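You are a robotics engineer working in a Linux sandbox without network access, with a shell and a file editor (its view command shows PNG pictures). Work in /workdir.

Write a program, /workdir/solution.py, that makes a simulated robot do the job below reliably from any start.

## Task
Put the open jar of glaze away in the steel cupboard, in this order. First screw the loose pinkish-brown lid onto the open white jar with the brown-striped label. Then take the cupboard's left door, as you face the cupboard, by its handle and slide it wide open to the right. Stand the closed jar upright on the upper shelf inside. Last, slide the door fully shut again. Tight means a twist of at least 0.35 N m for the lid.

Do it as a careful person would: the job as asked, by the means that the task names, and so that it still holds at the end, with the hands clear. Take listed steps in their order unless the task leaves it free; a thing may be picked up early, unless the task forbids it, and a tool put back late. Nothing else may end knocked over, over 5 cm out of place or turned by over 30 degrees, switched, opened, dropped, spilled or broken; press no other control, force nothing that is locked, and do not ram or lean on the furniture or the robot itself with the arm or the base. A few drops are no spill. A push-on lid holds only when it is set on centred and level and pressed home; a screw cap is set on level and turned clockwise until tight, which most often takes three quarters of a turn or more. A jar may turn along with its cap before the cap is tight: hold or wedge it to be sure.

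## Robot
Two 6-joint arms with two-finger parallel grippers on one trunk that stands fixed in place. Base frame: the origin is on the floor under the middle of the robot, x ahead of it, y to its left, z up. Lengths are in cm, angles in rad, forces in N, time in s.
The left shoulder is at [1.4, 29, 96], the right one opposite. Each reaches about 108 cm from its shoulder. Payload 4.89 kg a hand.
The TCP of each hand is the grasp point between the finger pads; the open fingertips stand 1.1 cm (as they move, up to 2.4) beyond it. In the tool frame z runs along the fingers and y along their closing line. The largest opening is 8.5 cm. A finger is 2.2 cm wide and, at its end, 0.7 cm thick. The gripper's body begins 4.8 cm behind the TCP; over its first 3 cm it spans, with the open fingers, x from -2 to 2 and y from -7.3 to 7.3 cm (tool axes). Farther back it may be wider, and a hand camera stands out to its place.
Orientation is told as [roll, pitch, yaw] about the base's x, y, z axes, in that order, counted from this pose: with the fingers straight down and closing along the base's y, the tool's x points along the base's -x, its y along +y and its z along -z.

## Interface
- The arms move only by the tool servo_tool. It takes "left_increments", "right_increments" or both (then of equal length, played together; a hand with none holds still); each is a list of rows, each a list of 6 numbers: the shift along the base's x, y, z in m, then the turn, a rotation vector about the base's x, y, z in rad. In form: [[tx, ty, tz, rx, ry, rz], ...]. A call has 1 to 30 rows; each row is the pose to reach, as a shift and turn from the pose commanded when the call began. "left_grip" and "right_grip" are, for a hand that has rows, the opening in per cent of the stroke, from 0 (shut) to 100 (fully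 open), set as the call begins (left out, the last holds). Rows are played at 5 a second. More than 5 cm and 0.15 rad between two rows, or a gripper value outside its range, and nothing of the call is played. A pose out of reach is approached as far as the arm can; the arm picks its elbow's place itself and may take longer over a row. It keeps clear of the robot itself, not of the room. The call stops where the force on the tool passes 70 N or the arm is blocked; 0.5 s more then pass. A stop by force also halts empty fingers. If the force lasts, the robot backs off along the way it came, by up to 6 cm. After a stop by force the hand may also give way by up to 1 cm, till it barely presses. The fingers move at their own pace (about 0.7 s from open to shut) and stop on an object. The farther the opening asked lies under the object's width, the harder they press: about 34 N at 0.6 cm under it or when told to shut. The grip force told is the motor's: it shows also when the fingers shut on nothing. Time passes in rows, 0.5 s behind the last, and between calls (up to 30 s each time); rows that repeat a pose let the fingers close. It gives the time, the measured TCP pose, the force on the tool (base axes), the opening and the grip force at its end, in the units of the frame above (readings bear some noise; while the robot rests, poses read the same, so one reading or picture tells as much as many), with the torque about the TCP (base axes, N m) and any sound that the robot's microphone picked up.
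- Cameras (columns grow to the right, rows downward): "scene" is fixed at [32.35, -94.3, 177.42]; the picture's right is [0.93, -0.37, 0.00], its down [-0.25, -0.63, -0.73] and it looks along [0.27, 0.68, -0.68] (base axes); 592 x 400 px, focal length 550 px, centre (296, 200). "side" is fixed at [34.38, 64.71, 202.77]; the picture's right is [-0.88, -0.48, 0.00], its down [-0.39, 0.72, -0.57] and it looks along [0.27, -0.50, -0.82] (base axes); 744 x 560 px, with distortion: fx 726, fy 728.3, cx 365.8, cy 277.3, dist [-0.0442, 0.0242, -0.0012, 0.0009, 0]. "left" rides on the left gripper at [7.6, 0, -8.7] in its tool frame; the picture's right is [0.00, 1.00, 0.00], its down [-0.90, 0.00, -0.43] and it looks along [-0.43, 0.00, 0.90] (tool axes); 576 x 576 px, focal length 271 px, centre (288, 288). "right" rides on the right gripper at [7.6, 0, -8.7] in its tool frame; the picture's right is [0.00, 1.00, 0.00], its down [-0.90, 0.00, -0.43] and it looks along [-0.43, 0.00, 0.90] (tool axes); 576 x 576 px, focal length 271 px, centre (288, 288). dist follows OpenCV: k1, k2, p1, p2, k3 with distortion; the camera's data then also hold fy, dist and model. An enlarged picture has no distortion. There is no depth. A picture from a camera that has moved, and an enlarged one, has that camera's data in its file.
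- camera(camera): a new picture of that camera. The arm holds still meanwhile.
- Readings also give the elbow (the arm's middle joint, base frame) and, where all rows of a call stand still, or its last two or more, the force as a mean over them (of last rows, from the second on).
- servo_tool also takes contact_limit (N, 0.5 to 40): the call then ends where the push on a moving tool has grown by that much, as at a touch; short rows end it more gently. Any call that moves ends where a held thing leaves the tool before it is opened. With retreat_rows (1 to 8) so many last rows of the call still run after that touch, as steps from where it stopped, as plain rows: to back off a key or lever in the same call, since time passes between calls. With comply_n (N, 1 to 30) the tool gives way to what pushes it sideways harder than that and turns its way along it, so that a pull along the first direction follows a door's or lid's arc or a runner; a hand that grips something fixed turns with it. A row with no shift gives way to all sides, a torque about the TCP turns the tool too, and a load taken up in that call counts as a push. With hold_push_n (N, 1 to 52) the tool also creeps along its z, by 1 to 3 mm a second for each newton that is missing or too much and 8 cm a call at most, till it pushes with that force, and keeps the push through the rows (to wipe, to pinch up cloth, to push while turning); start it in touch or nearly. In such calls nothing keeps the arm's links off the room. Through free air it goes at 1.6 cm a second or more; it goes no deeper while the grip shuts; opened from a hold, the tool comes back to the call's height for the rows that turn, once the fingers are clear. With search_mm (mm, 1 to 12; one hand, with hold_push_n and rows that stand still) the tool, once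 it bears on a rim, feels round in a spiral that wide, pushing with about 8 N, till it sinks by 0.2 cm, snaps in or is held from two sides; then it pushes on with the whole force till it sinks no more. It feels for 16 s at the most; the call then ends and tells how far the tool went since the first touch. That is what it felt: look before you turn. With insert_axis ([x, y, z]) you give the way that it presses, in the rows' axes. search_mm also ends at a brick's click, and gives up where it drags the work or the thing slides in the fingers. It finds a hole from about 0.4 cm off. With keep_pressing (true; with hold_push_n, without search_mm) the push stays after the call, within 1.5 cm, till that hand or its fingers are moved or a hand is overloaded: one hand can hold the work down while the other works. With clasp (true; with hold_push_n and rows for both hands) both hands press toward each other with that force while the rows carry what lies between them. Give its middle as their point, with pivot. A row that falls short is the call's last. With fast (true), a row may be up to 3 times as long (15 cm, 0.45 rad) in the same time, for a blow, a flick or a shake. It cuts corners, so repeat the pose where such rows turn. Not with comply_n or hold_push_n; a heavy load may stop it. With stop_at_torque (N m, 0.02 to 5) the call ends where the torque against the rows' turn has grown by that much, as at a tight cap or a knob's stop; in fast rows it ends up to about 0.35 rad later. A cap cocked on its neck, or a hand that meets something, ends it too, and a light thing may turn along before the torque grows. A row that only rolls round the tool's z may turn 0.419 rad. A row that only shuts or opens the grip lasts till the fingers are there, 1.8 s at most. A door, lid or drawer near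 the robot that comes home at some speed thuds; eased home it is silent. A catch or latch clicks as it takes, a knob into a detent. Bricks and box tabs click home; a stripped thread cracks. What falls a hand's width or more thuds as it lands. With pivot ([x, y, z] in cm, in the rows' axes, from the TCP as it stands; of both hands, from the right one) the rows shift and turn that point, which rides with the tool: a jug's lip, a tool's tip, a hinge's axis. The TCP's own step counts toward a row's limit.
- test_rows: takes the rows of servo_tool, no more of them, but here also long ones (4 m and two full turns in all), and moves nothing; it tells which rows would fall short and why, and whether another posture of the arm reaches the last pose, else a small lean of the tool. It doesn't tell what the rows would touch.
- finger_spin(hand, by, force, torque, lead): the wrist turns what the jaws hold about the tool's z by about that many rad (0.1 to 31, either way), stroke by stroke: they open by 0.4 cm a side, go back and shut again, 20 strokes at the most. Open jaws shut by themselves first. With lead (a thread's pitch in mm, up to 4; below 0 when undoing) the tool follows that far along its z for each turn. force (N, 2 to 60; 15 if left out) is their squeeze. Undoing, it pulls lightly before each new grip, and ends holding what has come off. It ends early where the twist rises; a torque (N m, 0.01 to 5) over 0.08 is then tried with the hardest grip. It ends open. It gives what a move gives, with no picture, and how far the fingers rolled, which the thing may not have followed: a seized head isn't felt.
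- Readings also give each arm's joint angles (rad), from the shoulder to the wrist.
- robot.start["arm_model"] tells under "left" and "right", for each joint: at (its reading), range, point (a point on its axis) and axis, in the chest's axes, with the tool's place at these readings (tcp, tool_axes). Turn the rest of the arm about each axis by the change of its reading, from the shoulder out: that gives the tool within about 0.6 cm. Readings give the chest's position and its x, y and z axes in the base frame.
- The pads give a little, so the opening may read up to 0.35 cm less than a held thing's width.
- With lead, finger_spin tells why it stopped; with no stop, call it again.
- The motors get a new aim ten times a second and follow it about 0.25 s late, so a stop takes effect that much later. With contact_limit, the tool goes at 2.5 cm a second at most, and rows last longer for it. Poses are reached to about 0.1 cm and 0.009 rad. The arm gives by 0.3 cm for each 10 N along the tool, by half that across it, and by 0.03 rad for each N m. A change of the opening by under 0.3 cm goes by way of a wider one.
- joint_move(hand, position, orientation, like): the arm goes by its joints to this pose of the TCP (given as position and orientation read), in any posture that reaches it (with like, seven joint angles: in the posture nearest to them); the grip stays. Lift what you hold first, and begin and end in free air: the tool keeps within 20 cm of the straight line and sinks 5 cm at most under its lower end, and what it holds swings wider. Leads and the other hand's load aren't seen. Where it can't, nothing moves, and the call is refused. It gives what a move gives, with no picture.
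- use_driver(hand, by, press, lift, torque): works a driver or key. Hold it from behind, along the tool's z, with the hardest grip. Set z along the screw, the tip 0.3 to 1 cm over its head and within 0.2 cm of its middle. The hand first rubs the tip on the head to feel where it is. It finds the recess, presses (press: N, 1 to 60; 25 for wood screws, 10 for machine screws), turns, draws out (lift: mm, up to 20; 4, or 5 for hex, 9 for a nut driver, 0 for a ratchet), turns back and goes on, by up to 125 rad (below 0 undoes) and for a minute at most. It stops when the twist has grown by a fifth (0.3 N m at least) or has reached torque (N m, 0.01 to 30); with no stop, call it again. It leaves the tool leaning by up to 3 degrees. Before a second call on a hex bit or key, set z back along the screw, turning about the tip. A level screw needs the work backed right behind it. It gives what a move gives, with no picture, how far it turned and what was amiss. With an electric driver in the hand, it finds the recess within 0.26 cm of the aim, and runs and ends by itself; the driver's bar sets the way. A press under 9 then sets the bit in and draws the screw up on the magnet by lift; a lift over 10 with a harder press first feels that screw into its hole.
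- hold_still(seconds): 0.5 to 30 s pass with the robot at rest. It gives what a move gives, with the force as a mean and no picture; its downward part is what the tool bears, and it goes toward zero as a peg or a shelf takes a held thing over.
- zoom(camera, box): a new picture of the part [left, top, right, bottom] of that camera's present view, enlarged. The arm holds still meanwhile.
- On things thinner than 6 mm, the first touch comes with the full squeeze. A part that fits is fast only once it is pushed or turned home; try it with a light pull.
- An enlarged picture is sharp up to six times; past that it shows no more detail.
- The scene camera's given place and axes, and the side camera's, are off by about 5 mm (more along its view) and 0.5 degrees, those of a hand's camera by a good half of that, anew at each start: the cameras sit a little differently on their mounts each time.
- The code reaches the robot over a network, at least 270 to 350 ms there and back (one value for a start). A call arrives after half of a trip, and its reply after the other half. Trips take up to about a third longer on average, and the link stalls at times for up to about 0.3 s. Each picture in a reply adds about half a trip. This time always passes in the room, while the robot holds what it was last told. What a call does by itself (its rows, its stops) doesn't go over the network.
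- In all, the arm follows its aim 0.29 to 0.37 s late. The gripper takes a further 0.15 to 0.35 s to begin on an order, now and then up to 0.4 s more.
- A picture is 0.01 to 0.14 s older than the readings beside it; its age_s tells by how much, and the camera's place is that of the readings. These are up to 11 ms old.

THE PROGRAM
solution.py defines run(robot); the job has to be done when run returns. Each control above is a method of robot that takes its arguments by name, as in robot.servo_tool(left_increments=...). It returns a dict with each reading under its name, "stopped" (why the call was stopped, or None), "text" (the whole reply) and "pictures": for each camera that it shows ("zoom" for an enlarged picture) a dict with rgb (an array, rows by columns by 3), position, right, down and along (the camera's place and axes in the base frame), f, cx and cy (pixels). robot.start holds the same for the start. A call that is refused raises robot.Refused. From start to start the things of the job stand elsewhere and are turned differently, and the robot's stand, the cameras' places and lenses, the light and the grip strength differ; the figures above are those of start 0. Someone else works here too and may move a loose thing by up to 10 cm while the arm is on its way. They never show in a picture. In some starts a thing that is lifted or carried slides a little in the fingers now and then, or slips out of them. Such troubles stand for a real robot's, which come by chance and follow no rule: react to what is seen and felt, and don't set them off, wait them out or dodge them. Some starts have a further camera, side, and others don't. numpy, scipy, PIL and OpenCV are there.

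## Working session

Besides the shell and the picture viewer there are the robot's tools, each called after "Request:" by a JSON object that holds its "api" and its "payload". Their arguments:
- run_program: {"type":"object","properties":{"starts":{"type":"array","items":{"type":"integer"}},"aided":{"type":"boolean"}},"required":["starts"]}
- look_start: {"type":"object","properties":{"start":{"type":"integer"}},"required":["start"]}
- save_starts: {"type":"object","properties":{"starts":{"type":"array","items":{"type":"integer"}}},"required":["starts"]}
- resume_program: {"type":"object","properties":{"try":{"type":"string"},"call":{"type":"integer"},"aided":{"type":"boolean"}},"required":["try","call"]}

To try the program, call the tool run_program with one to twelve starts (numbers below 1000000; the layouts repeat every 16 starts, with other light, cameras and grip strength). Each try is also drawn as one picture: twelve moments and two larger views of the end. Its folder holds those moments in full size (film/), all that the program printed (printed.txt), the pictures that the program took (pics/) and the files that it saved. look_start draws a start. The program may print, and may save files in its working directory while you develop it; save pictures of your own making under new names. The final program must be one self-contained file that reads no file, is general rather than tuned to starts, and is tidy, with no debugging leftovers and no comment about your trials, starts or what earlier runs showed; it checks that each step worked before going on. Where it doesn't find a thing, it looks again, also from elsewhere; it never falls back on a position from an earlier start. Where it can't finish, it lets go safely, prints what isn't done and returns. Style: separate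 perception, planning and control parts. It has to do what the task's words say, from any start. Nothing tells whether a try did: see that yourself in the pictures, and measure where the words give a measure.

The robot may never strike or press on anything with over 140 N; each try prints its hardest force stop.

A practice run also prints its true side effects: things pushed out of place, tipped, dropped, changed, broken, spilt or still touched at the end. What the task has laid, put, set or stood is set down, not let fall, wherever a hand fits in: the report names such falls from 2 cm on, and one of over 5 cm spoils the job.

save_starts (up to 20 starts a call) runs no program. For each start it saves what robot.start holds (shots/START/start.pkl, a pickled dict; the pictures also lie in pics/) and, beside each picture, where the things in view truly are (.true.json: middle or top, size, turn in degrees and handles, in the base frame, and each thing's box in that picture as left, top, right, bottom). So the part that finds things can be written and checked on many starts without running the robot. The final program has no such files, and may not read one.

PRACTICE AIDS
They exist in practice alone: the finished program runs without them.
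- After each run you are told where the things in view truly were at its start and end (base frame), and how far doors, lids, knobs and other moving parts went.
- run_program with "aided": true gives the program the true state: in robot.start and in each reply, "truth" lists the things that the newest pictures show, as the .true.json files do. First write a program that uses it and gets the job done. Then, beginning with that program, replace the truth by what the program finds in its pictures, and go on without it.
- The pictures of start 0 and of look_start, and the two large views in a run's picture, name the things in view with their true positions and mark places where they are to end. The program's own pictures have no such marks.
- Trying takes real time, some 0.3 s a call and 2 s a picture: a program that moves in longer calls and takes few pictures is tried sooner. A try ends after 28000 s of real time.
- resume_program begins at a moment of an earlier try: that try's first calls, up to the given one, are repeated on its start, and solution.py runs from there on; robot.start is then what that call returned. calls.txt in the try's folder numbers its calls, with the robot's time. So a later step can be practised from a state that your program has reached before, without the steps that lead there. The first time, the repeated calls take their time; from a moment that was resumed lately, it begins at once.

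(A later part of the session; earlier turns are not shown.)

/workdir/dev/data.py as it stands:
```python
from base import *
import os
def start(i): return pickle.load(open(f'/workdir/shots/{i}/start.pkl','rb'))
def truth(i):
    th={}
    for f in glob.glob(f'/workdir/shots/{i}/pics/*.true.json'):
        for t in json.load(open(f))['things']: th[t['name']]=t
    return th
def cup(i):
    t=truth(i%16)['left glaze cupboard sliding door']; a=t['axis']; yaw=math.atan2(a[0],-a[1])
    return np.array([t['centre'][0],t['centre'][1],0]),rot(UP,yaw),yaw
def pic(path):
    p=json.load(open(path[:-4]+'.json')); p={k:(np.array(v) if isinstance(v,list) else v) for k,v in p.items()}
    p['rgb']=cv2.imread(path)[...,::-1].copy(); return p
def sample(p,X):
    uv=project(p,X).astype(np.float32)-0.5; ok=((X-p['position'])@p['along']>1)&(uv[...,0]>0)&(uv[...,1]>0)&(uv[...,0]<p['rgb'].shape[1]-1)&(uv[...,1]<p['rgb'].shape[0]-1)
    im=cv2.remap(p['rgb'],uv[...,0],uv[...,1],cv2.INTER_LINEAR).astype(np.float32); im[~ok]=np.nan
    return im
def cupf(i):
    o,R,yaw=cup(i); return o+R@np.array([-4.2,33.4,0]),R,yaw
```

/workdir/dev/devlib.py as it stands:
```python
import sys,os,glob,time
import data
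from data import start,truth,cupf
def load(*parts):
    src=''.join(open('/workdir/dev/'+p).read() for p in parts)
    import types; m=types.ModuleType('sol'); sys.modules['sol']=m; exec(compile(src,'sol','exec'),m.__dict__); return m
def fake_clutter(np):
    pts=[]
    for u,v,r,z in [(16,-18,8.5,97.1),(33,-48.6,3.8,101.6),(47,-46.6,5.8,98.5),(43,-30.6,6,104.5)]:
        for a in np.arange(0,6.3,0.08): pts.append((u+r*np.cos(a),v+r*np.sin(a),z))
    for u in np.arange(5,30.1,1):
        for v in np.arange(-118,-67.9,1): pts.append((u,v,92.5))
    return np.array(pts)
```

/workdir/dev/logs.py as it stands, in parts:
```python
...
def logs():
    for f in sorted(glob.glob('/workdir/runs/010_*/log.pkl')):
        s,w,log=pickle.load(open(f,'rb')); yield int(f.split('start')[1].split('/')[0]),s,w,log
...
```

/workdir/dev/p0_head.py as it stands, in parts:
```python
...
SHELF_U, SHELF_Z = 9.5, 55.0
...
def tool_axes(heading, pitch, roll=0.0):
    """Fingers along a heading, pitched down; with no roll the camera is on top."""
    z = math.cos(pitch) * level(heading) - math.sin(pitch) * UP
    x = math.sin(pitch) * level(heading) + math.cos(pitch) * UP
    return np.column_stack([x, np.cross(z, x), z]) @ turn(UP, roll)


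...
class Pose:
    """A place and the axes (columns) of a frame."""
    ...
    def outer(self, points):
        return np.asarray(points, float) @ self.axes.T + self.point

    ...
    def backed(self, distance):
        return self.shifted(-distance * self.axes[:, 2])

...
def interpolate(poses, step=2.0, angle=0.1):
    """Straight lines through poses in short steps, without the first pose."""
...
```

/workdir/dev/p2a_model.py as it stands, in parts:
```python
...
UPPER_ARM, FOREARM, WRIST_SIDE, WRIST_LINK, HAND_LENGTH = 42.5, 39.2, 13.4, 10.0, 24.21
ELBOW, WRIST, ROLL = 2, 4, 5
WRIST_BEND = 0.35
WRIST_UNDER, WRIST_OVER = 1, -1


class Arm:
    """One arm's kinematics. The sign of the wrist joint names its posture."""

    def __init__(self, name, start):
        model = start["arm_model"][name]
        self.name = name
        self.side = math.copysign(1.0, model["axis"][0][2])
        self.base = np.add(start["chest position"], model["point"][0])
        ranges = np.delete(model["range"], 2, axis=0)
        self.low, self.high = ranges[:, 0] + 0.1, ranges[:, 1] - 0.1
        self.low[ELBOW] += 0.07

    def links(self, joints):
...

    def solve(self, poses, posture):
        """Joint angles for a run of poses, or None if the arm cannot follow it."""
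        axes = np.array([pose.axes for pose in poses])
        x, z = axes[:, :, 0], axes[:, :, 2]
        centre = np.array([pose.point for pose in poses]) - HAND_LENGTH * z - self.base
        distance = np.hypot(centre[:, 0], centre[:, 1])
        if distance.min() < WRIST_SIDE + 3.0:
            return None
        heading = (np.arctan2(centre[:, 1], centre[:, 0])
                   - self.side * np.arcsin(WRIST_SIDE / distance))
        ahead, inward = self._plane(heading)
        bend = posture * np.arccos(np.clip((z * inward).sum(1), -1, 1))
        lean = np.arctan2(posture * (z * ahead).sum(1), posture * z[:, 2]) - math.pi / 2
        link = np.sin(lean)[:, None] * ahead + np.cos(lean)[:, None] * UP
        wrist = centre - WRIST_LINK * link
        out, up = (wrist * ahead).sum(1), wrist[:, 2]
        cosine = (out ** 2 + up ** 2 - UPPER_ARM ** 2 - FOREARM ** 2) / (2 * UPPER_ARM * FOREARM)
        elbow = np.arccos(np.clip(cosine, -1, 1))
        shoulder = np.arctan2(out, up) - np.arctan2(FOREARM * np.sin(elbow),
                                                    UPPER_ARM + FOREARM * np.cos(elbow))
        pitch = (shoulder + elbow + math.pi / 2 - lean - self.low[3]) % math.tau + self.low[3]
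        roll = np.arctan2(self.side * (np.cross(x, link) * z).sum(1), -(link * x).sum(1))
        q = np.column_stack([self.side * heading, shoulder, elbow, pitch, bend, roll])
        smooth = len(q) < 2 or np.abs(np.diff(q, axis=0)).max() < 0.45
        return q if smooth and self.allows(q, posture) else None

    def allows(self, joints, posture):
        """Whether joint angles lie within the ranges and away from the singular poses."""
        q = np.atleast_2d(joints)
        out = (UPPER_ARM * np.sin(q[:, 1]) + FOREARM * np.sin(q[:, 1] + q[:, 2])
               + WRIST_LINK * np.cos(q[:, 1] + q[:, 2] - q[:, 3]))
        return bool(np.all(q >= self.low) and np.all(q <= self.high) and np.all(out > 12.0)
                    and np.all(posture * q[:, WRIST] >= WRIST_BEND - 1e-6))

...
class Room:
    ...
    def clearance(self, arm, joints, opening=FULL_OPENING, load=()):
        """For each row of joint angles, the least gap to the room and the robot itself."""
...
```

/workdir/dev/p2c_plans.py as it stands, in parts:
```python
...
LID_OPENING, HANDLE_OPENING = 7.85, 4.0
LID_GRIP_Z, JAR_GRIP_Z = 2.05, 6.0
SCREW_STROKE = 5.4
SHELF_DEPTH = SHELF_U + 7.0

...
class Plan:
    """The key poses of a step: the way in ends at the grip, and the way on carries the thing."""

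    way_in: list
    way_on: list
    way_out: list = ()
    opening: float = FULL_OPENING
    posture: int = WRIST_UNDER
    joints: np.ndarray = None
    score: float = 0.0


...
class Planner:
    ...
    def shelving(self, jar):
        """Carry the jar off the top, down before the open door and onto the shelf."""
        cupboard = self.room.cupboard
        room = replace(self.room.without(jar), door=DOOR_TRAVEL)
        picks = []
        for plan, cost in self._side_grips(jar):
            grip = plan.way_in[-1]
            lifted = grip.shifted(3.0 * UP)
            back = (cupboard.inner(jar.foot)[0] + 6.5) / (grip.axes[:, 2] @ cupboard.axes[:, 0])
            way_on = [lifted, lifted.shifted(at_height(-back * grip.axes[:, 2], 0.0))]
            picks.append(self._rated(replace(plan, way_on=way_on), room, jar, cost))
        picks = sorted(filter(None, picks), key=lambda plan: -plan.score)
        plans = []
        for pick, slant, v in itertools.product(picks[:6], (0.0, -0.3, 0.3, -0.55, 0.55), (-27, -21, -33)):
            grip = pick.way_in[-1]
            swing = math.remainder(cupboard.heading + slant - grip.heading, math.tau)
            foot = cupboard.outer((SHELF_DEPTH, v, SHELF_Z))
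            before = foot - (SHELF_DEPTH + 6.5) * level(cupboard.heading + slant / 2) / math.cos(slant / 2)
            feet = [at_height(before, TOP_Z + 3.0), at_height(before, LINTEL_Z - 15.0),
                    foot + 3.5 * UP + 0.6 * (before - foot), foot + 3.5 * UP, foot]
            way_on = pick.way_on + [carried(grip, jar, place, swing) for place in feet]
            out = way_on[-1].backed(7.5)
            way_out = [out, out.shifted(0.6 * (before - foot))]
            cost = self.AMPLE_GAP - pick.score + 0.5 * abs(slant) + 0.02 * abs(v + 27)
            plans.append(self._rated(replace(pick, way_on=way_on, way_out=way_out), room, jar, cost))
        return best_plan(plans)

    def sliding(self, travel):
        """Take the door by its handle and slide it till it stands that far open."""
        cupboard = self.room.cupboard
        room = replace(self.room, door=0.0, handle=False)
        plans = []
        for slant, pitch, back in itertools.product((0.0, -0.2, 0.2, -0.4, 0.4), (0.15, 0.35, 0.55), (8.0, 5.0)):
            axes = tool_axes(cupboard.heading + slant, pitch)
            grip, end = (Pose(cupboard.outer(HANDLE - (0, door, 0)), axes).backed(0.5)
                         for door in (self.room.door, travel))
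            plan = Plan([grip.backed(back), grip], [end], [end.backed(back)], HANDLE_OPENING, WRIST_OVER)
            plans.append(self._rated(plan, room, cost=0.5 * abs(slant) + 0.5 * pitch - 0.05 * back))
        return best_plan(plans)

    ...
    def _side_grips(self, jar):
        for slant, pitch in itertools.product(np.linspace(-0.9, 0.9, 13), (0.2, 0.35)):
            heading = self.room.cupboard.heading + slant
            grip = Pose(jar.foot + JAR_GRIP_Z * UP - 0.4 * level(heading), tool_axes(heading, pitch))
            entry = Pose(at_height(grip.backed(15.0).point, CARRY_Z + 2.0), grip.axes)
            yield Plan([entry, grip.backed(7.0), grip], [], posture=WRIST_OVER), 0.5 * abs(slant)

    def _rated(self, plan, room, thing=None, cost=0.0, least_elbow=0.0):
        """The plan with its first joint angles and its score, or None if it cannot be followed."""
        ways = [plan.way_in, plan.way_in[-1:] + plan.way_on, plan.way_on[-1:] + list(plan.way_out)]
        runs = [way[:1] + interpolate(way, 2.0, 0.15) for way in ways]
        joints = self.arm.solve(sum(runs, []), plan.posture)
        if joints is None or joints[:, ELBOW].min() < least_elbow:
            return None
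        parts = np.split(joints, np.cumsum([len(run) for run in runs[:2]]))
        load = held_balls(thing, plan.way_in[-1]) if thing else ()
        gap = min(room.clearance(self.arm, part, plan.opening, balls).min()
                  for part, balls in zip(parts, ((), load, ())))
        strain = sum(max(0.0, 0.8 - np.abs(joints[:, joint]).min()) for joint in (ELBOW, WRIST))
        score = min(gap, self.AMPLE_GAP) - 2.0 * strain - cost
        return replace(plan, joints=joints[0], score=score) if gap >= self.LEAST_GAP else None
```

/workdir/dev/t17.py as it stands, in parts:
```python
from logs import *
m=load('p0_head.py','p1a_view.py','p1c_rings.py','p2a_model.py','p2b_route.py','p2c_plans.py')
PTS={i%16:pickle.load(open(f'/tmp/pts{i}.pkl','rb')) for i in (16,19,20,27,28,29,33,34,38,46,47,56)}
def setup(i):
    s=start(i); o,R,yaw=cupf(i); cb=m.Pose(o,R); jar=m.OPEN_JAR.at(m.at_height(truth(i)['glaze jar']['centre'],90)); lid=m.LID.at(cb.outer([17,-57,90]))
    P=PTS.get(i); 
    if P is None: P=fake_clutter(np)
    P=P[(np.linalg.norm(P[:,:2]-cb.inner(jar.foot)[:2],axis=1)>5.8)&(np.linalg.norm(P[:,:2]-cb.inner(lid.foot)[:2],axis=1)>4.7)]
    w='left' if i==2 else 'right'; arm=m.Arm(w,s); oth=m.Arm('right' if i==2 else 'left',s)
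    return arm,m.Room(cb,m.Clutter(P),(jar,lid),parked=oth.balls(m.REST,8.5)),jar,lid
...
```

```bash
cd /workdir/dev; cat > t18.py <<'E'
from t17 import *
from dataclasses import replace
for i in (1,13,7,11,2):
    arm,room,jar,lid=setup(i); cb=room.cupboard; room=replace(room,handle=False)
    for pitch in (0.35,0.5,0.65,0.8,0.95):
        row=[]
        for slant in (-0.4,-0.2,0,0.2,0.4,0.6,0.8):
            A=m.tool_axes(cb.heading+slant,pitch); g,e=(m.Pose(cb.outer(m.HANDLE-(0,d,0)),A).backed(0.5) for d in (0,44))
            q=arm.solve([g.backed(6)]+m.interpolate([g.backed(6),g,e,e.backed(6)]),1)
            row.append('       -       ' if q is None else f'g{room.clearance(arm,q,4.0).min():4.1f} e{q[:,2].min():.1f} w{np.abs(q[:,4]).min():.1f}')
        print(i,pitch,' | '.join(row))
E
python3 t18.py
```

```text
1 0.35        -        |        -        |        -        |        -        |        -        |        -        |        -       
1 0.5 g 1.1 e0.3 w2.1 |        -        |        -        |        -        |        -        |        -        |        -       
1 0.65 g 1.1 e0.5 w2.0 |        -        |        -        |        -        |        -        |        -        | g 0.5 e1.0 w0.8
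1 0.8 g 1.2 e0.5 w1.9 | g 1.6 e0.7 w1.8 |        -        |        -        |        -        |        -        | g 0.6 e1.0 w0.9
1 0.95 g 1.2 e0.5 w1.9 | g 1.2 e0.7 w1.7 |        -        |        -        |        -        |        -        | g 0.6 e1.0 w1.1
13 0.35        -        |        -        |        -        |        -        |        -        |        -        |        -       
13 0.5 g 1.1 e0.2 w2.1 | g 1.5 e0.5 w1.9 |        -        |        -        |        -        |        -        |        -       
13 0.65 g 1.1 e0.4 w2.1 | g 1.5 e0.6 w1.9 |        -        |        -        |        -        |        -        |        -       
13 0.8 g 1.2 e0.5 w2.0 | g 1.6 e0.7 w1.8 |        -        |        -        |        -        |        -        |        -       
13 0.95 g 1.2 e0.5 w1.9 | g 1.2 e0.7 w1.8 |        -        |        -        |        -        |        -        | g 0.6 e1.0 w1.1
7 0.35 g 1.0 e1.2 w2.2 |        -        |        -        |        -        |        -        |        -        |        -       
7 0.5 g 1.1 e1.3 w2.2 |        -        |        -        |        -        |        -        |        -        |        -       
7 0.65 g 1.1 e1.3 w2.1 | g 1.2 e1.4 w1.8 |        -        |        -        |        -        |        -        |        -       
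7 0.8 g 1.2 e1.3 w2.0 | g 1.6 e1.4 w1.8 |        -        |        -        |        -        |        -        |        -       
7 0.95 g 1.2 e1.4 w1.9 | g 1.2 e1.4 w1.7 |        -        |        -        |        -        |        -        |        -       
11 0.35 g 1.0 e0.8 w2.3 |        -        |        -        |        -        |        -        |        -        |        -       
11 0.5 g 1.1 e0.9 w2.2 | g 1.5 e1.0 w2.0 |        -        |        -        |        -        |        -        |        -       
11 0.65 g 1.1 e1.0 w2.1 | g 1.5 e1.1 w1.9 |        -        |        -        |        -        |        -        |        -       
11 0.8 g 1.2 e1.1 w2.0 | g 1.6 e1.2 w1.9 |        -        |        -        |        -        |        -        |        -       
11 0.95 g 1.2 e1.1 w1.9 | g 1.2 e1.2 w1.8 |        -        |        -        |        -        |        -        |        -       
2 0.35        -        |        -        |        -        |        -        |        -        |        -        |        -       
2 0.5        -        |        -        |        -        |        -        |        -        |        -        |        -       
2 0.65 g-0.8 e2.2 w0.7 |        -        |        -        |        -        |        -        |        -        |        -       
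2 0.8 g 1.2 e2.2 w0.8 |        -        |        -        |        -        |        -        |        -        |        -       
2 0.95 g 1.2 e2.2 w1.0 |        -        |        -        |        -        |        -        |        -        |        -       
```

```bash
cd /workdir/dev; cat > t21.py <<'E'
from t17 import *
arm,room,jar,lid=setup(7); cb=room.cupboard
arm.allows=lambda q,p: True
for slant in (-0.4,0,0.3):
    A=m.tool_axes(cb.heading+slant,0.65)
    for d in (0,22,44):
        g=m.Pose(cb.outer(m.HANDLE-(0,d,0)),A); print(slant,d,arm.solve([g],1).round(2))
print(start(0)['arm_model']['right']['range'])
E
python3 t21.py
```

```text
-0.4 0 [[ 0.95  1.28  1.3   2.87  2.46 -1.93]]
-0.4 22 [[ 0.7   1.19  1.86  3.59  2.36 -2.27]]
-0.4 44 [[ 0.25  1.3   2.18  4.29  2.07 -2.71]]
0 0 [[ 0.9   1.29  1.46  3.44  2.24 -2.49]]
0 22 [[ 0.6   1.25  1.96  4.04  2.03 -2.75]]
0 44 [[ 0.02  1.37  2.25  4.55  1.59 -3.13]]
0.3 0 [[ 0.83  1.29  1.56  3.7   1.98 -2.8 ]]
0.3 22 [[ 0.47  1.27  2.03  4.22  1.71 -3.04]]
0.3 44 [[-0.18  1.39  2.29  4.55  1.2   2.84]]
[[-2.96706, 2.96706], [-1.65806, 1.95477], [0.0, 0.0], [0.03491, 2.86234], [-1.15192, 4.76475], [-2.96706, 2.96706], [-3.05433, 3.05433]]
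```

```bash
cd /workdir/dev; sed -i 's/A=m.tool_axes(cb.heading+slant,pitch);/A=m.tool_axes(cb.heading+slant,pitch,math.pi);/' t18.py; python3 t18.py; python3 - <<'E'
from logs import *
m=load('p0_head.py','p1a_view.py')
ims=[]
for i,s,w,log in logs():
    if i in (16,34):
        for tag,p,P,A,op,tr in log:
            if tag in('door','side'): ims.append(np.asarray(p['rgb'])[...,::-1])
cv2.imwrite('/workdir/view/m.png',np.vstack([np.hstack(ims[:2]),np.hstack(ims[2:4])]))
E
```

```text
1 0.35        -        |        -        | g 1.8 e0.5 w1.6 | g 1.4 e0.7 w1.3 | g 1.0 e0.8 w1.0 | g 0.7 e0.9 w0.7 | g 0.4 e0.9 w0.5
1 0.5 g 1.1 e0.3 w2.1 | g 1.5 e0.5 w1.8 | g 1.9 e0.7 w1.6 | g 1.5 e0.8 w1.3 | g 1.1 e0.9 w1.0 | g 0.7 e1.0 w0.8 | g 0.5 e1.0 w0.6
1 0.65 g 1.1 e0.5 w2.0 | g 1.5 e0.7 w1.8 | g 2.0 e0.8 w1.6 | g 1.5 e0.9 w1.3 | g 1.1 e1.0 w1.1 | g 0.8 e1.0 w0.9 | g 0.5 e1.0 w0.8
1 0.8 g 1.2 e0.5 w1.9 | g 1.6 e0.7 w1.8 | g 2.0 e0.8 w1.6 | g 1.6 e0.9 w1.4 | g 1.2 e1.0 w1.2 | g 0.8 e1.0 w1.0 | g 0.6 e1.0 w0.9
1 0.95 g 1.3 e0.5 w1.9 | g 1.7 e0.7 w1.7 | g 2.1 e0.8 w1.6 | g 1.7 e0.9 w1.4 | g 1.3 e0.9 w1.3 | g 0.9 e1.0 w1.2 | g 0.6 e1.0 w1.1
13 0.35        -        |        -        | g 1.8 e0.5 w1.7 | g 1.4 e0.7 w1.4 | g 1.0 e0.8 w1.1 | g 0.7 e0.9 w0.8 | g 0.4 e0.9 w0.6
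13 0.5 g 1.1 e0.2 w2.1 | g 1.5 e0.5 w1.9 | g 1.9 e0.7 w1.7 | g 1.5 e0.8 w1.4 | g 1.1 e0.9 w1.1 | g 0.7 e1.0 w0.9 | g 0.5 e1.0 w0.7
13 0.65 g 1.1 e0.4 w2.1 | g 1.5 e0.6 w1.9 | g 2.0 e0.8 w1.7 | g 1.5 e0.9 w1.4 | g 1.1 e1.0 w1.2 | g 0.8 e1.0 w1.0 | g 0.5 e1.0 w0.8
13 0.8 g 1.2 e0.5 w2.0 | g 1.6 e0.7 w1.8 | g 2.0 e0.8 w1.6 | g 1.6 e0.9 w1.5 | g 1.2 e1.0 w1.3 | g 0.8 e1.0 w1.1 | g 0.6 e1.0 w1.0
13 0.95 g 1.3 e0.5 w1.9 | g 1.7 e0.7 w1.8 | g 2.1 e0.8 w1.6 | g 1.7 e0.9 w1.5 | g 1.3 e0.9 w1.3 | g 0.9 e1.0 w1.2 | g 0.6 e1.0 w1.1
7 0.35 g 1.0 e1.2 w2.2 |        -        |        -        |        -        |        -        |        -        | g-3.4 e1.6 w0.4
7 0.5 g 1.1 e1.3 w2.2 |        -        |        -        |        -        |        -        | g-3.5 e1.6 w0.6 | g-2.9 e1.6 w0.5
7 0.65 g 1.1 e1.3 w2.1 | g 1.2 e1.4 w1.8 |        -        |        -        | g-1.9 e1.6 w1.0 | g-2.0 e1.6 w0.8 | g-0.4 e1.7 w0.7
7 0.8 g 1.2 e1.3 w2.0 | g 1.6 e1.4 w1.8 | g 2.0 e1.5 w1.6 | g 1.6 e1.6 w1.3 | g 1.2 e1.6 w1.1 | g 0.8 e1.7 w1.0 | g 0.6 e1.7 w0.8
7 0.95 g 1.3 e1.4 w1.9 | g 1.7 e1.4 w1.7 | g 2.1 e1.5 w1.6 | g 1.7 e1.6 w1.4 | g 1.3 e1.6 w1.2 | g 0.9 e1.7 w1.1 | g 0.6 e1.7 w1.0
11 0.35 g 1.0 e0.8 w2.3 | g 1.4 e0.9 w2.0 |        -        |        -        |        -        |        -        | g 0.4 e1.3 w0.5
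11 0.5 g 1.1 e0.9 w2.2 | g 1.5 e1.0 w2.0 | g 1.9 e1.1 w1.7 |        -        |        -        | g 0.7 e1.4 w0.8 | g 0.5 e1.4 w0.6
11 0.65 g 1.1 e1.0 w2.1 | g 1.5 e1.1 w1.9 | g 2.0 e1.2 w1.7 | g 1.5 e1.3 w1.4 | g 1.1 e1.4 w1.2 | g 0.8 e1.4 w0.9 | g 0.5 e1.4 w0.8
11 0.8 g 1.2 e1.1 w2.0 | g 1.6 e1.2 w1.9 | g 2.0 e1.3 w1.7 | g 1.6 e1.3 w1.5 | g 1.2 e1.4 w1.2 | g 0.8 e1.4 w1.1 | g 0.6 e1.5 w0.9
11 0.95 g 1.3 e1.1 w1.9 | g 1.7 e1.2 w1.8 | g 2.1 e1.3 w1.7 | g 1.7 e1.3 w1.5 | g 1.3 e1.4 w1.3 | g 0.9 e1.4 w1.2 | g 0.6 e1.4 w1.1
2 0.35        -        |        -        |        -        |        -        |        -        |        -        |        -       
2 0.5        -        |        -        |        -        |        -        |        -        |        -        |        -       
2 0.65 g-0.8 e2.2 w0.7 | g-0.4 e2.2 w0.7 | g-0.1 e2.1 w0.8 | g 0.1 e2.1 w1.0 | g 0.3 e2.0 w1.2 | g 0.8 e2.0 w1.5 | g 0.5 e1.9 w1.8
2 0.8 g 1.2 e2.2 w0.8 | g 0.5 e2.2 w0.8 | g 0.5 e2.2 w0.9 | g 1.0 e2.1 w1.1 | g 1.2 e2.1 w1.3 | g 0.8 e2.0 w1.5 | g 0.6 e2.0 w1.7
2 0.95 g 1.3 e2.2 w1.0 | g 1.7 e2.2 w1.0 | g 2.1 e2.2 w1.1 | g 1.7 e2.2 w1.2 | g 1.3 e2.1 w1.4 | g 0.9 e2.1 w1.5 | g 0.6 e2.0 w1.7
```

View /workdir/view/m.png

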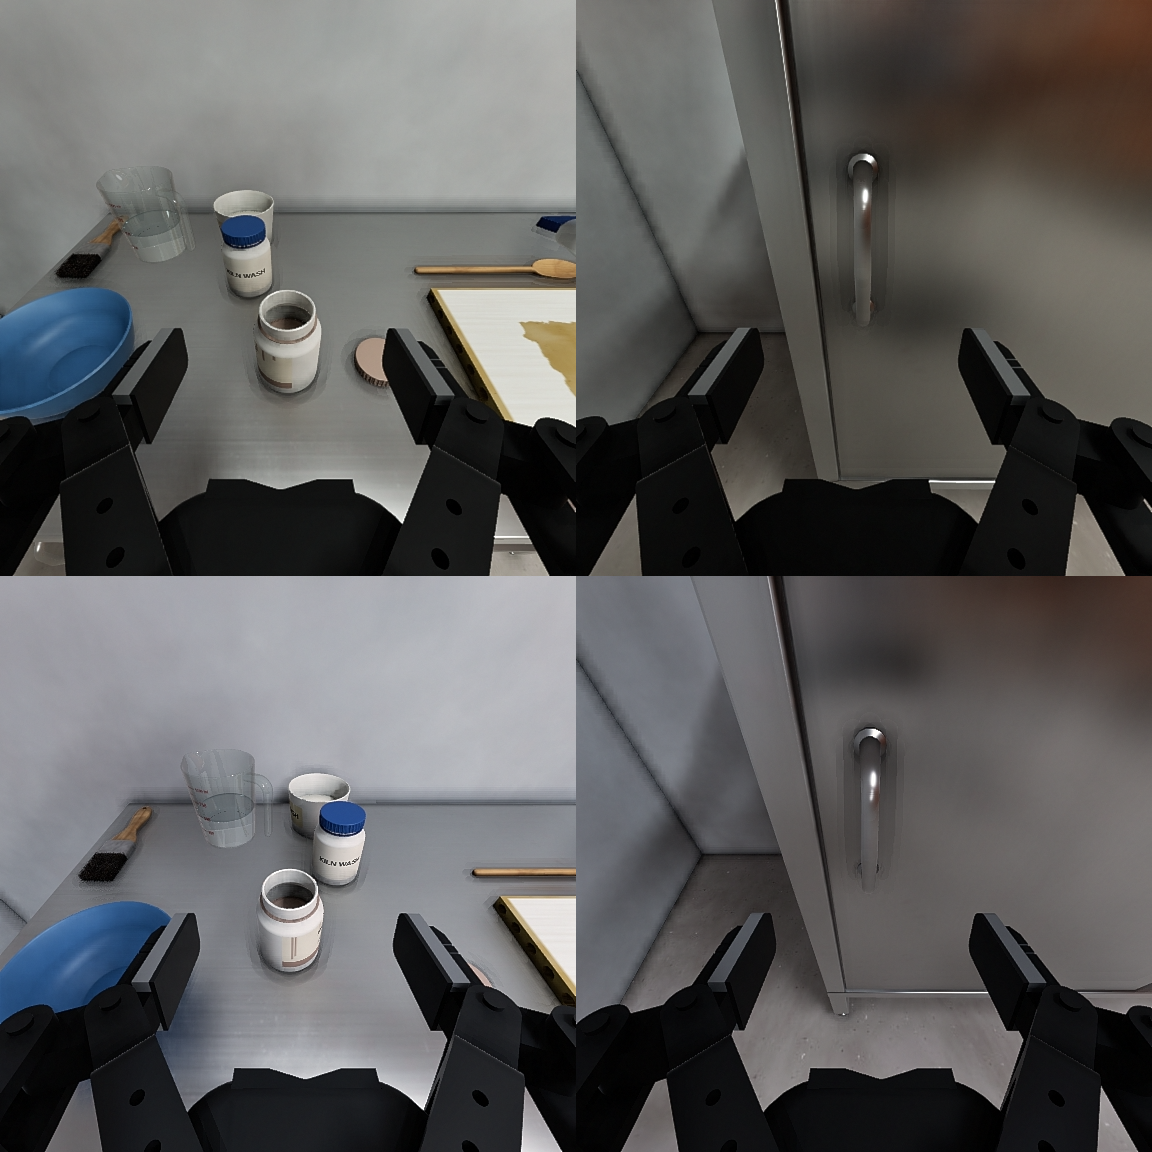

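```bash
cd /workdir/dev; mkdir -p old; cp p2*.py p3*.py old/; python3 - <<'E'
s=open('p2a_model.py').read()
s=s.replace('''ELBOW, WRIST, ROLL = 2, 4, 5
WRIST_BEND = 0.35
WRIST_UNDER, WRIST_OVER = 1, -1
''','''ELBOW, WRIST = 2, 4
''')
s=s.replace('''"""One arm's kinematics. The sign of the wrist joint names its posture."""''','''"""One arm's kinematics, with the elbow up and the wrist bent as at the start."""''')
s=s.replace('''        self.low[ELBOW] += 0.07
''','''        self.low[[ELBOW, WRIST]] = 0.2, 0.35
''')
s=s.replace("def solve(self, poses, posture):","def solve(self, poses):")
s=s.replace("bend = posture * np.arccos","bend = np.arccos")
s=s.replace("np.arctan2(posture * (z * ahead).sum(1), posture * z[:, 2])","np.arctan2((z * ahead).sum(1), z[:, 2])")
s=s.replace("self.allows(q, posture)","self.allows(q)").replace("def allows(self, joints, posture):","def allows(self, joints):")
s=s.replace('''        return bool(np.all(q >= self.low) and np.all(q <= self.high) and np.all(out > 12.0)
                    and np.all(posture * q[:, WRIST] >= WRIST_BEND - 1e-6))''','''        return bool(np.all(q >= self.low) and np.all(q <= self.high) and np.all(out > 12.0))''')
open('p2a_model.py','w').write(s)
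E
cat > p2b_route.py <<'E'


REST = np.array([-0.9, -0.5, 1.7, 1.2, math.pi / 2, 0.0])
JOINT_WEIGHTS = np.array([1.0, 1.0, 0.7, 0.4, 0.35, 0.15])


def joint_distance(first, second):
    return np.linalg.norm((first - second) * JOINT_WEIGHTS, axis=-1)


def joint_line(start, end, step=0.025):
    return np.linspace(start, end, 2 + int(joint_distance(start, end) / step))


class Router:
    """Finds a clear way through an arm's joint space: two trees grow toward each other."""

    MARGIN, ATTEMPTS = 4.0, 1200

    def __init__(self, room, arm, start, goal):
        self.room, self.arm = room, arm
        self.ends = [np.clip(start, arm.low, arm.high), goal]
        self.end_gaps = room.clearance(arm, np.array(self.ends))
        self.random = np.random.default_rng(0)

    def corners(self):
        """The joint angles at the corners of the way, or None."""
        start, goal = self.ends
        if self._clear(start, goal):
            return [start, goal]
        trees = [[[start]], [[goal]]]
        for attempt in range(self.ATTEMPTS):
            grown, other = trees[attempt % 2], trees[1 - attempt % 2]
            aim = (start + (goal - start) * self.random.random()
                   + self.random.normal(size=6) * (0.3 + min(1.0, attempt / 400)))
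            branch = min(grown, key=lambda way: joint_distance(way[-1], aim))
            stride = self.random.uniform(0.1, 0.5) / joint_distance(branch[-1], aim)
            corner = branch[-1] + (aim - branch[-1]) * min(1.0, stride)
            if not self._clear(branch[-1], corner):
                continue
            grown.append(branch + [corner])
            meeting = min(other, key=lambda way: joint_distance(way[-1], corner))
            if self._clear(corner, meeting[-1]):
                way = grown[-1] + meeting[::-1]
                return self._shortened(way[::-1] if attempt % 2 else way)
        return None

    def _clear(self, start, end):
        """Whether a straight joint move keeps the margin, which is less near a tight end."""
        line = joint_line(start, end)
        if not self.arm.allows(line):
            return False
        needed = np.full(len(line), self.MARGIN)
        for joints, gap in zip(self.ends, self.end_gaps):
            needed = np.minimum(needed, gap - 0.3 + 8.0 * joint_distance(line, joints))
        return bool(np.all(self.room.clearance(self.arm, line) >= needed))

    def _shortened(self, way):
        for _ in range(40):
            if len(way) < 3:
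                break
            i, j = sorted(self.random.choice(len(way) - 1, 2, replace=False))
            first, second = (way[k] + (way[k + 1] - way[k]) * self.random.random() for k in (i, j))
            if self._clear(first, second):
                way = way[:i + 1] + [first, second] + way[j + 1:]
        return way


def survey_poses(cupboard, v, back=0.0):
    """Four poses in front of the top from which the hand camera sees it around v."""
    axes = tool_axes(cupboard.heading, 1.06, math.pi)
    places = [(-3, v - 14, 128), (-3, v, 129), (-4, v + 14, 127), (4, v + 3, 120)]
    return [Pose(cupboard.outer(np.subtract(place, (back, 0, back / 2))), axes) for place in places]
E
python3 - <<'E'
s=open('/workdir/dev/p2c_plans.py').read()
s=s.replace("    posture: int = WRIST_UNDER\n","")
s=s.replace("LID_GRIP_Z, JAR_GRIP_Z = 2.05, 6.0","LID_GRIP_Z, JAR_GRIP_Z = 2.05, 7.0").replace("SHELF_DEPTH = SHELF_U + 7.0","SHELF_DEPTH = SHELF_U + 8.0")
s=s.replace("self.arm.solve(sum(runs, []), plan.posture)","self.arm.solve(sum(runs, []))")
s=s.replace('''itertools.product((0.0, -0.2, 0.2, -0.4, 0.4), (0.15, 0.35, 0.55), (8.0, 5.0)):
            axes = tool_axes(cupboard.heading + slant, pitch)''','''itertools.product((0.0, -0.2, 0.2), (0.5, 0.65, 0.8, 0.95), (8.0,)):
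            axes = tool_axes(cupboard.heading + slant, pitch, math.pi)''').replace("HANDLE_OPENING, WRIST_OVER)","HANDLE_OPENING)")
s=s.replace('''itertools.product(np.linspace(-0.9, 0.9, 13), (0.2, 0.35)):''','''itertools.product(np.linspace(-1.2, 1.2, 17), (0.35, 0.45)):''')
s=s.replace("Plan([entry, grip.backed(7.0), grip], [], posture=WRIST_OVER), 0.5 * abs(slant)","Plan([entry, grip.backed(7.0), grip], []), 0.5 * abs(slant)")
s=s.replace("(0.0, -0.3, 0.3, -0.55, 0.55), (-27, -21, -33))","(-0.15, -0.3, -0.45, -0.6, 0.3, 0.5), (-25, -30, -35))")
open('/workdir/dev/p2c_plans.py','w').write(s)
E
python3 t17.py
```

```text
0 [70. 30.] [ 16. -45.] 85 82 lid 2.8(h-0.79 p1.57) screw None) door 2.1(h-3.14 p0.95) shelf 2.5(h-0.15 p0.45 h-0.15 v-30) 0.3 0.7
1 [80. 25.] [  5. -51.] 80 92 lid None) screw 2.7(h-0.52 p1.57) door 2.1(h-3.14 p0.95) shelf 1.3(h-0.30 p0.45 h-0.30 v-35) 0.1 0.2
2 [21. 99.] [ 23. -37.] 74 73 lid 3.1(h-0.79 p1.57) screw 3.0(h-0.61 p1.57) door 2.1(h-3.14 p0.95) shelf 0.5(h0.45 p0.45 h0.50 v-30) 0.3 0.3
3 [80. 20.] [ 19. -47.] 94 91 lid None) screw None) door 2.1(h-3.14 p0.95) shelf 1.9(h-0.45 p0.45 h-0.15 v-30) 0.1 0.3
4 [75. 25.] [  6. -43.] 78 87 lid 2.2(h-0.39 p1.57) screw 3.0(h-0.52 p1.57) door 2.1(h-3.14 p0.95) shelf 2.2(h-0.45 p0.45 h-0.15 v-30) 0.2 0.4
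5 [70. 30.] [  4. -46.] 73 82 lid 2.8(h0.39 p1.57) screw 3.0(h-0.35 p1.57) door 2.1(h-3.14 p0.95) shelf 2.5(h-0.15 p0.45 h-0.15 v-30) 0.3 0.6
6 [70. 25.] [  8. -33.] 80 82 lid 2.9(h0.39 p1.57) screw 2.8(h-0.35 p1.57) door 2.1(h-3.14 p0.95) shelf 1.6(h-0.15 p0.45 h-0.15 v-30) 0.3 0.4
7 [55. 25.] [ 28. -51.] 79 67 lid 3.1(h-0.39 p1.57) screw None) door 2.1(h-3.14 p0.95) shelf -1.7(h-0.30 p0.45 h-0.45 v-25) 0.3 0.4
8 [75. 25.] [ 11. -43.] 83 87 lid 2.2(h0.39 p1.57) screw None) door 2.1(h-3.14 p0.95) shelf 2.2(h-0.45 p0.45 h-0.15 v-30) 0.2 0.5
9 [70. 25.] [ 15. -38.] 84 82 lid 2.9(h0.39 p1.57) screw None) door 2.1(h-3.14 p0.95) shelf 2.5(h-0.15 p0.45 h-0.15 v-30) 0.3 0.7
10 [70. 25.] [  8. -40.] 77 82 lid 2.9(h0.39 p1.57) screw 3.0(h-0.35 p1.57) door 2.1(h-3.14 p0.95) shelf 2.5(h-0.15 p0.45 h-0.15 v-30) 0.3 0.8
11 [60. 30.] [  5. -59.] 60 73 lid 1.8(h-0.39 p1.57) screw 3.0(h-0.70 p1.57) door 2.1(h-3.14 p0.95) shelf 2.5(h-0.45 p0.35 h-0.15 v-25) 0.3 0.7
12 [55. 25.] [ 34. -30.] 91 67 lid 3.1(h-0.39 p1.57) screw None) door 2.1(h-3.14 p0.95) shelf None 0.2 0.2
13 [75. 30.] [  3. -55.] 74 87 lid 2.0(h0.39 p1.57) screw 3.0(h-0.52 p1.57) door 2.1(h-3.14 p0.95) shelf 1.8(h-0.45 p0.45 h-0.15 v-30) 0.2 0.3
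14 [60. 20.] [ 26. -39.] 83 71 lid 3.1(h-0.39 p1.57) screw None) door 2.1(h-3.14 p0.95) shelf 1.4(h-0.30 p0.45 h-0.15 v-25) 0.2 0.5
15 [75. 20.] [  5. -33.] 80 86 lid 2.3(h-0.39 p1.57) screw 2.8(h-0.35 p1.57) door 2.1(h-3.14 p0.95) shelf 2.5(h-0.15 p0.45 h-0.15 v-30) 0.2 0.5
```

```bash
cd /workdir/dev; cat ex4.py | head -80; cat /workdir/runs/008_start5/printed.txt | head -60; python3 - <<'E'
from data import *
s=start(0); print([k for k in s]); print(s['text'][:1500] if 'text' in s else '')
for k,t in truth(0).items(): print(k,t)
E
```

```text
def run(robot):
    b=Bot(robot); h='right'
    def tr():
        r2=b.call('camera',camera=h); o=[(t['name'],t['centre'],t.get('yaw'),t.get('tilt')) for t in r2['truth'] if t['name'] in('lid','glaze jar') and t['centre'][0]<100]; print(o); return o
    def txt(r): print([l for l in r['text'].split('\n') if not l.startswith(('left','right','chest','time'))])
    b.show(h); o=tr(); J=np.array(o[0][1])
    R=rot(UP,2.0)@R0
    b.joints(h,ik(h,np.array([J[0],J[1],108]),R,1),grip=52)
    b.line(h,[J[0],J[1],104.5],R,hold=2); b.show(h)
    b.line(h,[J[0],J[1],102.5],R,step=0.15,contact_limit=4); b.show(h,'touch')
    for i in range(5):
        P,R=b.pose(h)
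        r=b.poses(h,[(P,rot(UP,-0.05*k)@R) for k in (0,0,0,1,2,3,4,4,4)],hold_push_n=[30,40,52,52,52][i],keep_pressing=True); b.show(h,f'turn{i}'); txt(r)
        tr()
        if r['stopped']: break
    P,R=b.pose(h)
    b.line(h,P+[0,0,8],R); o=tr(); J=np.array(o[0][1]); b.show(h)
    b.line(h,[J[0]-10,J[1]-15,115],R,grip=100)
    g='left'
    P=np.array([50,10,102.]); Rg=tool_R(-0.5,0.25); q=ik(g,P,Rg,-1)
    b.call('joint_move',hand=g,position=list(P),orientation=list(R2rpy(Rg)),like=q7of(q))
    G=np.array([J[0],J[1],95.0])
    b.line(g,G-12*Rg[:,2],Rg,hold=2); b.call('camera',camera=g)
    b.line(g,G+0.5*Rg[:,2],Rg,step=1,contact_limit=5,hold=2); b.show(g); b.call('camera',camera=g)
    P,_=b.pose(g); b.line(g,P,Rg,grip=0,hold=5); b.show(g); b.call('camera',camera=g)
    R=rot(UP,1.2)@R0
    b.line(h,[J[0],J[1],108],R,hold=1); o=tr(); J=np.array(o[0][1])
    b.line(h,[J[0],J[1],102.1],R,step=0.5,contact_limit=5,hold=2); b.show(h)
    P,_=b.pose(h); b.line(h,P,R,grip=0,hold=5); b.show(h); b.call('camera',camera='scene'); b.call('camera',camera='side');b.call('camera',camera=g)
    for i in range(10):
        P,R=b.pose(h)
        r=b.call('servo_tool',right_increments=[[0,0,0,0,0,-0.04*k] for k in (1,2,3,3,3)]); b.show(h,f'turn{i}'); print(b.last['left_wrist_torque']); txt(r)
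        tr()
        if r['stopped']: break
 right t 58.8 P [74.12, -15.93, 110.02] O [0.009, 0.007, -2.387] F [-0.2, -0.5, -0.5] T [0.01, 0.02, 0.0] w 8.52 g 0.0 q [0.182, 0.552, 0.0, 0.97, 1.532, 1.573, 2.569] stop None
[('glaze jar', [74.1, -16.0, 95.6], -19.0, 0), ('lid', [74.1, -16.0, 100.9], 112.0, 0)]
 right t 70.4 P [74.03, -15.96, 104.55] O [-0.005, 0.0, 2.0] F [-0.4, -0.4, 0.5] T [-0.04, -0.02, 0.01] w 4.43 g 0.0 q [0.18, 0.555, 0.0, 1.101, 1.662, 1.569, -1.82] stop None
STOP stopped in row 8 (right hand): the force on the tool changed by as much as was asked; the commanded pose now lies on the row's line, as far along as the tool got
touch right t 72.8 P [74.14, -16.03, 103.86] O [-0.004, 0.0, 2.0] F [-0.2, 0.5, 1.4] T [0.01, 0.03, 0.0] w 4.43 g 0.0 q [0.18, 0.56, 0.0, 1.112, 1.676, 1.569, -1.82] stop stopped in row 8 (right hand): the force on the tool changed by as much as was asked; the commanded pose now lies on the row's line, as far along as the tool got
turn0 right t 75.6 P [74.13, -16.0, 103.75] O [-0.009, -0.002, 1.812] F [-1.3, 1.4, 29.9] T [-0.01, 0.06, 0.25] w 4.6 g 7.5 q [0.178, 0.56, 0.0, 1.119, 1.686, 1.567, -1.634] stop None
[]
[('glaze jar', [74.1, -15.9, 95.6], -23.0, 0), ('lid', [74.1, -15.9, 100.9], 102.0, 0)]
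turn1 right t 78.9 P [74.15, -15.93, 103.71] O [-0.015, -0.005, 1.616] F [-1.5, 0.3, 40.6] T [-0.07, 0.01, 0.36] w 4.8 g 12.4 q [0.18, 0.557, 0.0, 1.127, 1.7, 1.567, -1.436] stop None
[]
[('glaze jar', [74.3, -15.9, 95.6], -31.0, 0), ('lid', [74.3, -15.9, 100.9], 91.0, 0)]
turn2 right t 82.1 P [74.22, -15.86, 103.62] O [-0.028, -0.007, 1.415] F [-2.2, 2.5, 53.3] T [-0.09, -0.12, 0.44] w 5.0 g 18.4 q [0.182, 0.555, 0.0, 1.136, 1.717, 1.573, -1.234] stop None
[]
[('glaze jar', [74.4, -15.8, 95.6], -38.0, 0), ('lid', [74.4, -15.8, 100.9], 79.0, 0)]
turn3 right t 85.4 P [74.36, -15.93, 103.58] O [-0.035, -0.011, 1.215] F [3.1, 0.2, 52.7] T [-0.29, -0.34, 0.43] w 5.07 g 20.6 q [0.182, 0.553, 0.0, 1.141, 1.728, 1.58, -1.031] stop None
[]
[('glaze jar', [74.6, -16.0, 95.6], -49.0, 0), ('lid', [74.6, -16.0, 100.9], 68.0, 0)]
turn4 right t 89.4 P [74.35, -16.01, 103.6] O [-0.035, -0.01, 1.005] F [2.1, -2.3, 51.9] T [-0.32, -0.18, 0.21] w 5.0 g 22.2 q [0.183, 0.555, 0.0, 1.138, 1.724, 1.587, -0.82] stop None
[]
[('glaze jar', [74.6, -16.1, 95.6], -60.0, 0), ('lid', [74.6, -16.1, 100.9], 56.0, 0)]
STOP stopped in row 3 (right hand): the held thing left the tool; the commanded pose is now the measured one
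[('glaze jar', [74.5, -16.1, 95.6], -61.0, 0), ('lid', [74.5, -16.1, 100.9], 56.0, 0)]
 right t 91.4 P [74.16, -15.99, 105.14] O [0.0, -0.002, 1.0] F [0.7, 0.2, -0.4] T [-0.02, 0.08, 0.01] w 4.38 g 0.0 q [0.18, 0.557, 0.0, 1.082, 1.642, 1.571, -0.82] stop stopped in row 3 (right hand): the held thing left the tool; the commanded pose is now the measured one
 left t 108.6 P [74.94, -16.28, 94.9] O [-0.007, 1.321, 2.637] F [0.1, 0.1, 0.3] T [-0.01, 0.03, -0.02] w 8.51 g 0.1 q [0.572, 0.846, 0.0, 1.079, 0.103, -1.644, 0.017] stop None
 left t 111.3 P [74.88, -16.27, 94.99] O [0.009, 1.321, 2.644] F [-0.4, 1.0, 0.7] T [0.04, -0.02, -0.01] w 7.52 g 31.8 q [0.569, 0.843, 0.0, 1.082, 0.103, -1.632, 0.017] stop None
[('glaze jar', [74.5, -16.1, 95.6], -60.0, 0), ('lid', [74.5, -16.1, 100.9], 56.0, 0)]
STOP stopped in row 12 (right hand): the force on the tool changed by as much as was asked (hand on the other arm); the commanded pose now lies on the row's line, as far along as the tool got
 right t 118.1 P [74.59, -16.15, 103.09] O [0.002, 0.0, 1.197] F [-0.6, 0.0, -0.3] T [0.01, -0.01, 0.03] w 8.53 g 0.1 q [0.176, 0.576, 0.0, 1.105, 1.679, 1.569, -1.021] stop stopped in row 12 (right hand): the force on the tool changed by as much as was asked (hand on the other arm); the commanded pose now lies on the row's line, as far along as the tool got
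 right t 120.2 P [74.49, -16.07, 103.16] O [0.005, 0.0, 1.199] F [-2.3, 1.1, 2.2] T [0.06, 0.11, 0.01] w 6.42 g 31.6 q [0.176, 0.576, 0.0, 1.103, 1.674, 1.569, -1.021] stop None
turn0 right t 123.7 P [74.47, -16.09, 103.16] O [0.004, 0.0, 1.103] F [-2.6, 1.7, 3.3] T [0.05, 0.24, 0.66] w 6.42 g 32.4 q [0.176, 0.574, 0.0, 1.107, 1.677, 1.569, -0.925] stop None
[0.2, 0.13, -0.57]
[]
[('glaze jar', [74.5, -16.1, 95.6], -62.0, 0), ('lid', [74.5, -16.1, 100.9], 50.0, 0)]
turn1 right t 126.1 P [74.48, -16.09, 103.15] O [0.004, 0.002, 0.993] F [-3.3, 1.1, 0.7] T [0.16, 0.21, 1.01] w 6.42 g 31.9 q [0.176, 0.574, 0.0, 1.105, 1.677, 1.569, -0.817] stop None
[0.03, -0.02, -0.95]
[]
[('glaze jar', [74.5, -16.1, 95.6], -62.0, 0), ('lid', [74.5, -16.1, 100.9], 44.0, 0)]
turn2 right t 128.5 P [74.45, -16.07, 103.17] O [0.003, 0.004, 0.871] F [-3.7, 1.8, 1.7] T [0.16, 0.27, 0.99] w 6.36 g 31.5 q [0.178, 0.574, 0.0, 1.105, 1.676, 1.571, -0.693] stop None
[0.03, -0.05, -0.96]
[]
[('glaze jar', [74.5, -16.0, 95.7], -68.0, 0), ('lid', [74.5, -16.0, 100.9], 39.0, 0)]
turn3 right t 131.6 P [74.49, -16.15, 103.19] O [-0.002, 0.0, 0.745] F [0.5, -0.9, 0.7] T [0.02, 0.18, 0.84] w 6.36 g 31.2 q [0.178, 0.572, 0.0, 1.11, 1.682, 1.573, -0.569] stop None
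[-0.17, -0.25, -0.87]
[]
[('glaze jar', [74.6, -16.1, 95.7], -75.0, 0), ('lid', [74.6, -16.1, 100.9], 32.0, 0)]
turn4 right t 134.0 P [74.54, -16.09, 103.18] O [-0.002, 0.0, 0.655] F [-0.5, 0.5, 2.3] T [-0.01, -0.03, 1.78] w 6.3 g 31.3 q [0.178, 0.574, 0.0, 1.107, 1.681, 1.573, -0.476] stop None
[0.02, 0.04, -1.82]
[]
[('glaze jar', [74.5, -16.1, 95.7], -78.0, 0), ('lid', [74.5, -16.1, 100.9], 29.0, 0)]
turn5 right t 136.4 P [74.54, -16.09, 103.17] O [0.002, 0.0, 0.538] F [0.0, 1.9, 0.4] T [0.08, 0.03, 1.72] w 6.41 g 31.5 q [0.176, 0.574, 0.0, 1.107, 1.679, 1.569, -0.36] stop None
[0.07, 0.02, -1.73]
[]
[('glaze jar', [74.5, -16.1, 95.7], -81.0, 0), ('lid', [74.5, -16.1, 100.9], 25.0, 0)]
turn6 right t 138.9 P [74.48, -16.03, 103.14] O [0.003, -0.004, 0.408] F [-0.8, 3.4, 2.8] T [0.15, 0.1, 1.58] w 6.41 g 31.5 q [0.178, 0.571, 0.0, 1.114, 1.686, 1.567, -0.23] stop None
[0.04, -0.1, -1.53]
[]
[('glaze jar', [74.4, -16.0, 95.7], -88.0, 0), ('lid', [74.4, -16.0, 100.9], 19.0, 0)]
turn7 right t 141.3 P [74.52, -16.07, 103.16] O [0.007, -0.002, 0.269] F [-1.1, 3.8, 2.7] T [0.21, 0.15, 1.04] w 6.41 g 32.1 q [0.176, 0.572, 0.0, 1.11, 1.684, 1.564, -0.094] stop None
[0.05, -0.19, -1.04]
[]
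['stopped', 'text', 'time', 'left_position', 'left_orientation', 'left_wrist_force', 'left_wrist_torque', 'left_width', 'left_gripper_force', 'left_joint angles', 'left_elbow', 'right_position', 'right_orientation', 'right_wrist_force', 'right_wrist_torque', 'right_width', 'right_gripper_force', 'right_joint angles', 'right_elbow', 'chest position', 'chest axes', 'pictures', 'arm_model']
time: 0.0
left_position: [45.34, 13.97, 123.71]
left_orientation: [0.0, 0.0, 0.0]
left_wrist_force: [-0.3, 0.2, -0.1]
left_wrist_torque: [-0.01, 0.03, 0.03]
left_width: 8.53
left_gripper_force: 0.1
left_joint angles: [0.339, -0.038, 0.0, 1.367, 1.328, 1.571, 0.339]
left_elbow: [4.08, 41.97, 138.48]
right_position: [46.43, -31.43, 122.78]
right_orientation: [0.0, 0.0, 0.0]
right_wrist_force: [0.5, -0.5, -0.6]
right_wrist_torque: [-0.03, -0.01, 0.01]
right_width: 8.53
right_gripper_force: 0.1
right_joint angles: [-0.07, -0.201, 0.0, 1.531, 1.33, 1.571, -0.07]
right_elbow: [-2.38, -40.97, 137.39]
chest position: [-0.01, 0.02, 96.01]
chest axes: [[1.0, 0.0, 0.0], [0.0, 1.0, 0.0], [0.0, 0.0, 1.0]]
glaze jar {'name': 'glaze jar', 'centre': [86.5, -14.9, 95.6], 'size': [7.6, 7.6, 11.3], 'yaw': 158.0, 'tilt': 0, 'foot_top_z': [90.0, 101.3]}
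left glaze cupboard sliding door {'name': 'left glaze cupboard sliding door', 'centre': [74.2, -3.4, 52.8], 'handles': [[69.4, 21.0, 63.0]], 'moves': 'slides', 'axis': [0.0, -1.0, 0.0], 'now': 0.0, 'shut_open': [0.0, 44.0], 'box': [87, 251, 336, 332]}
```

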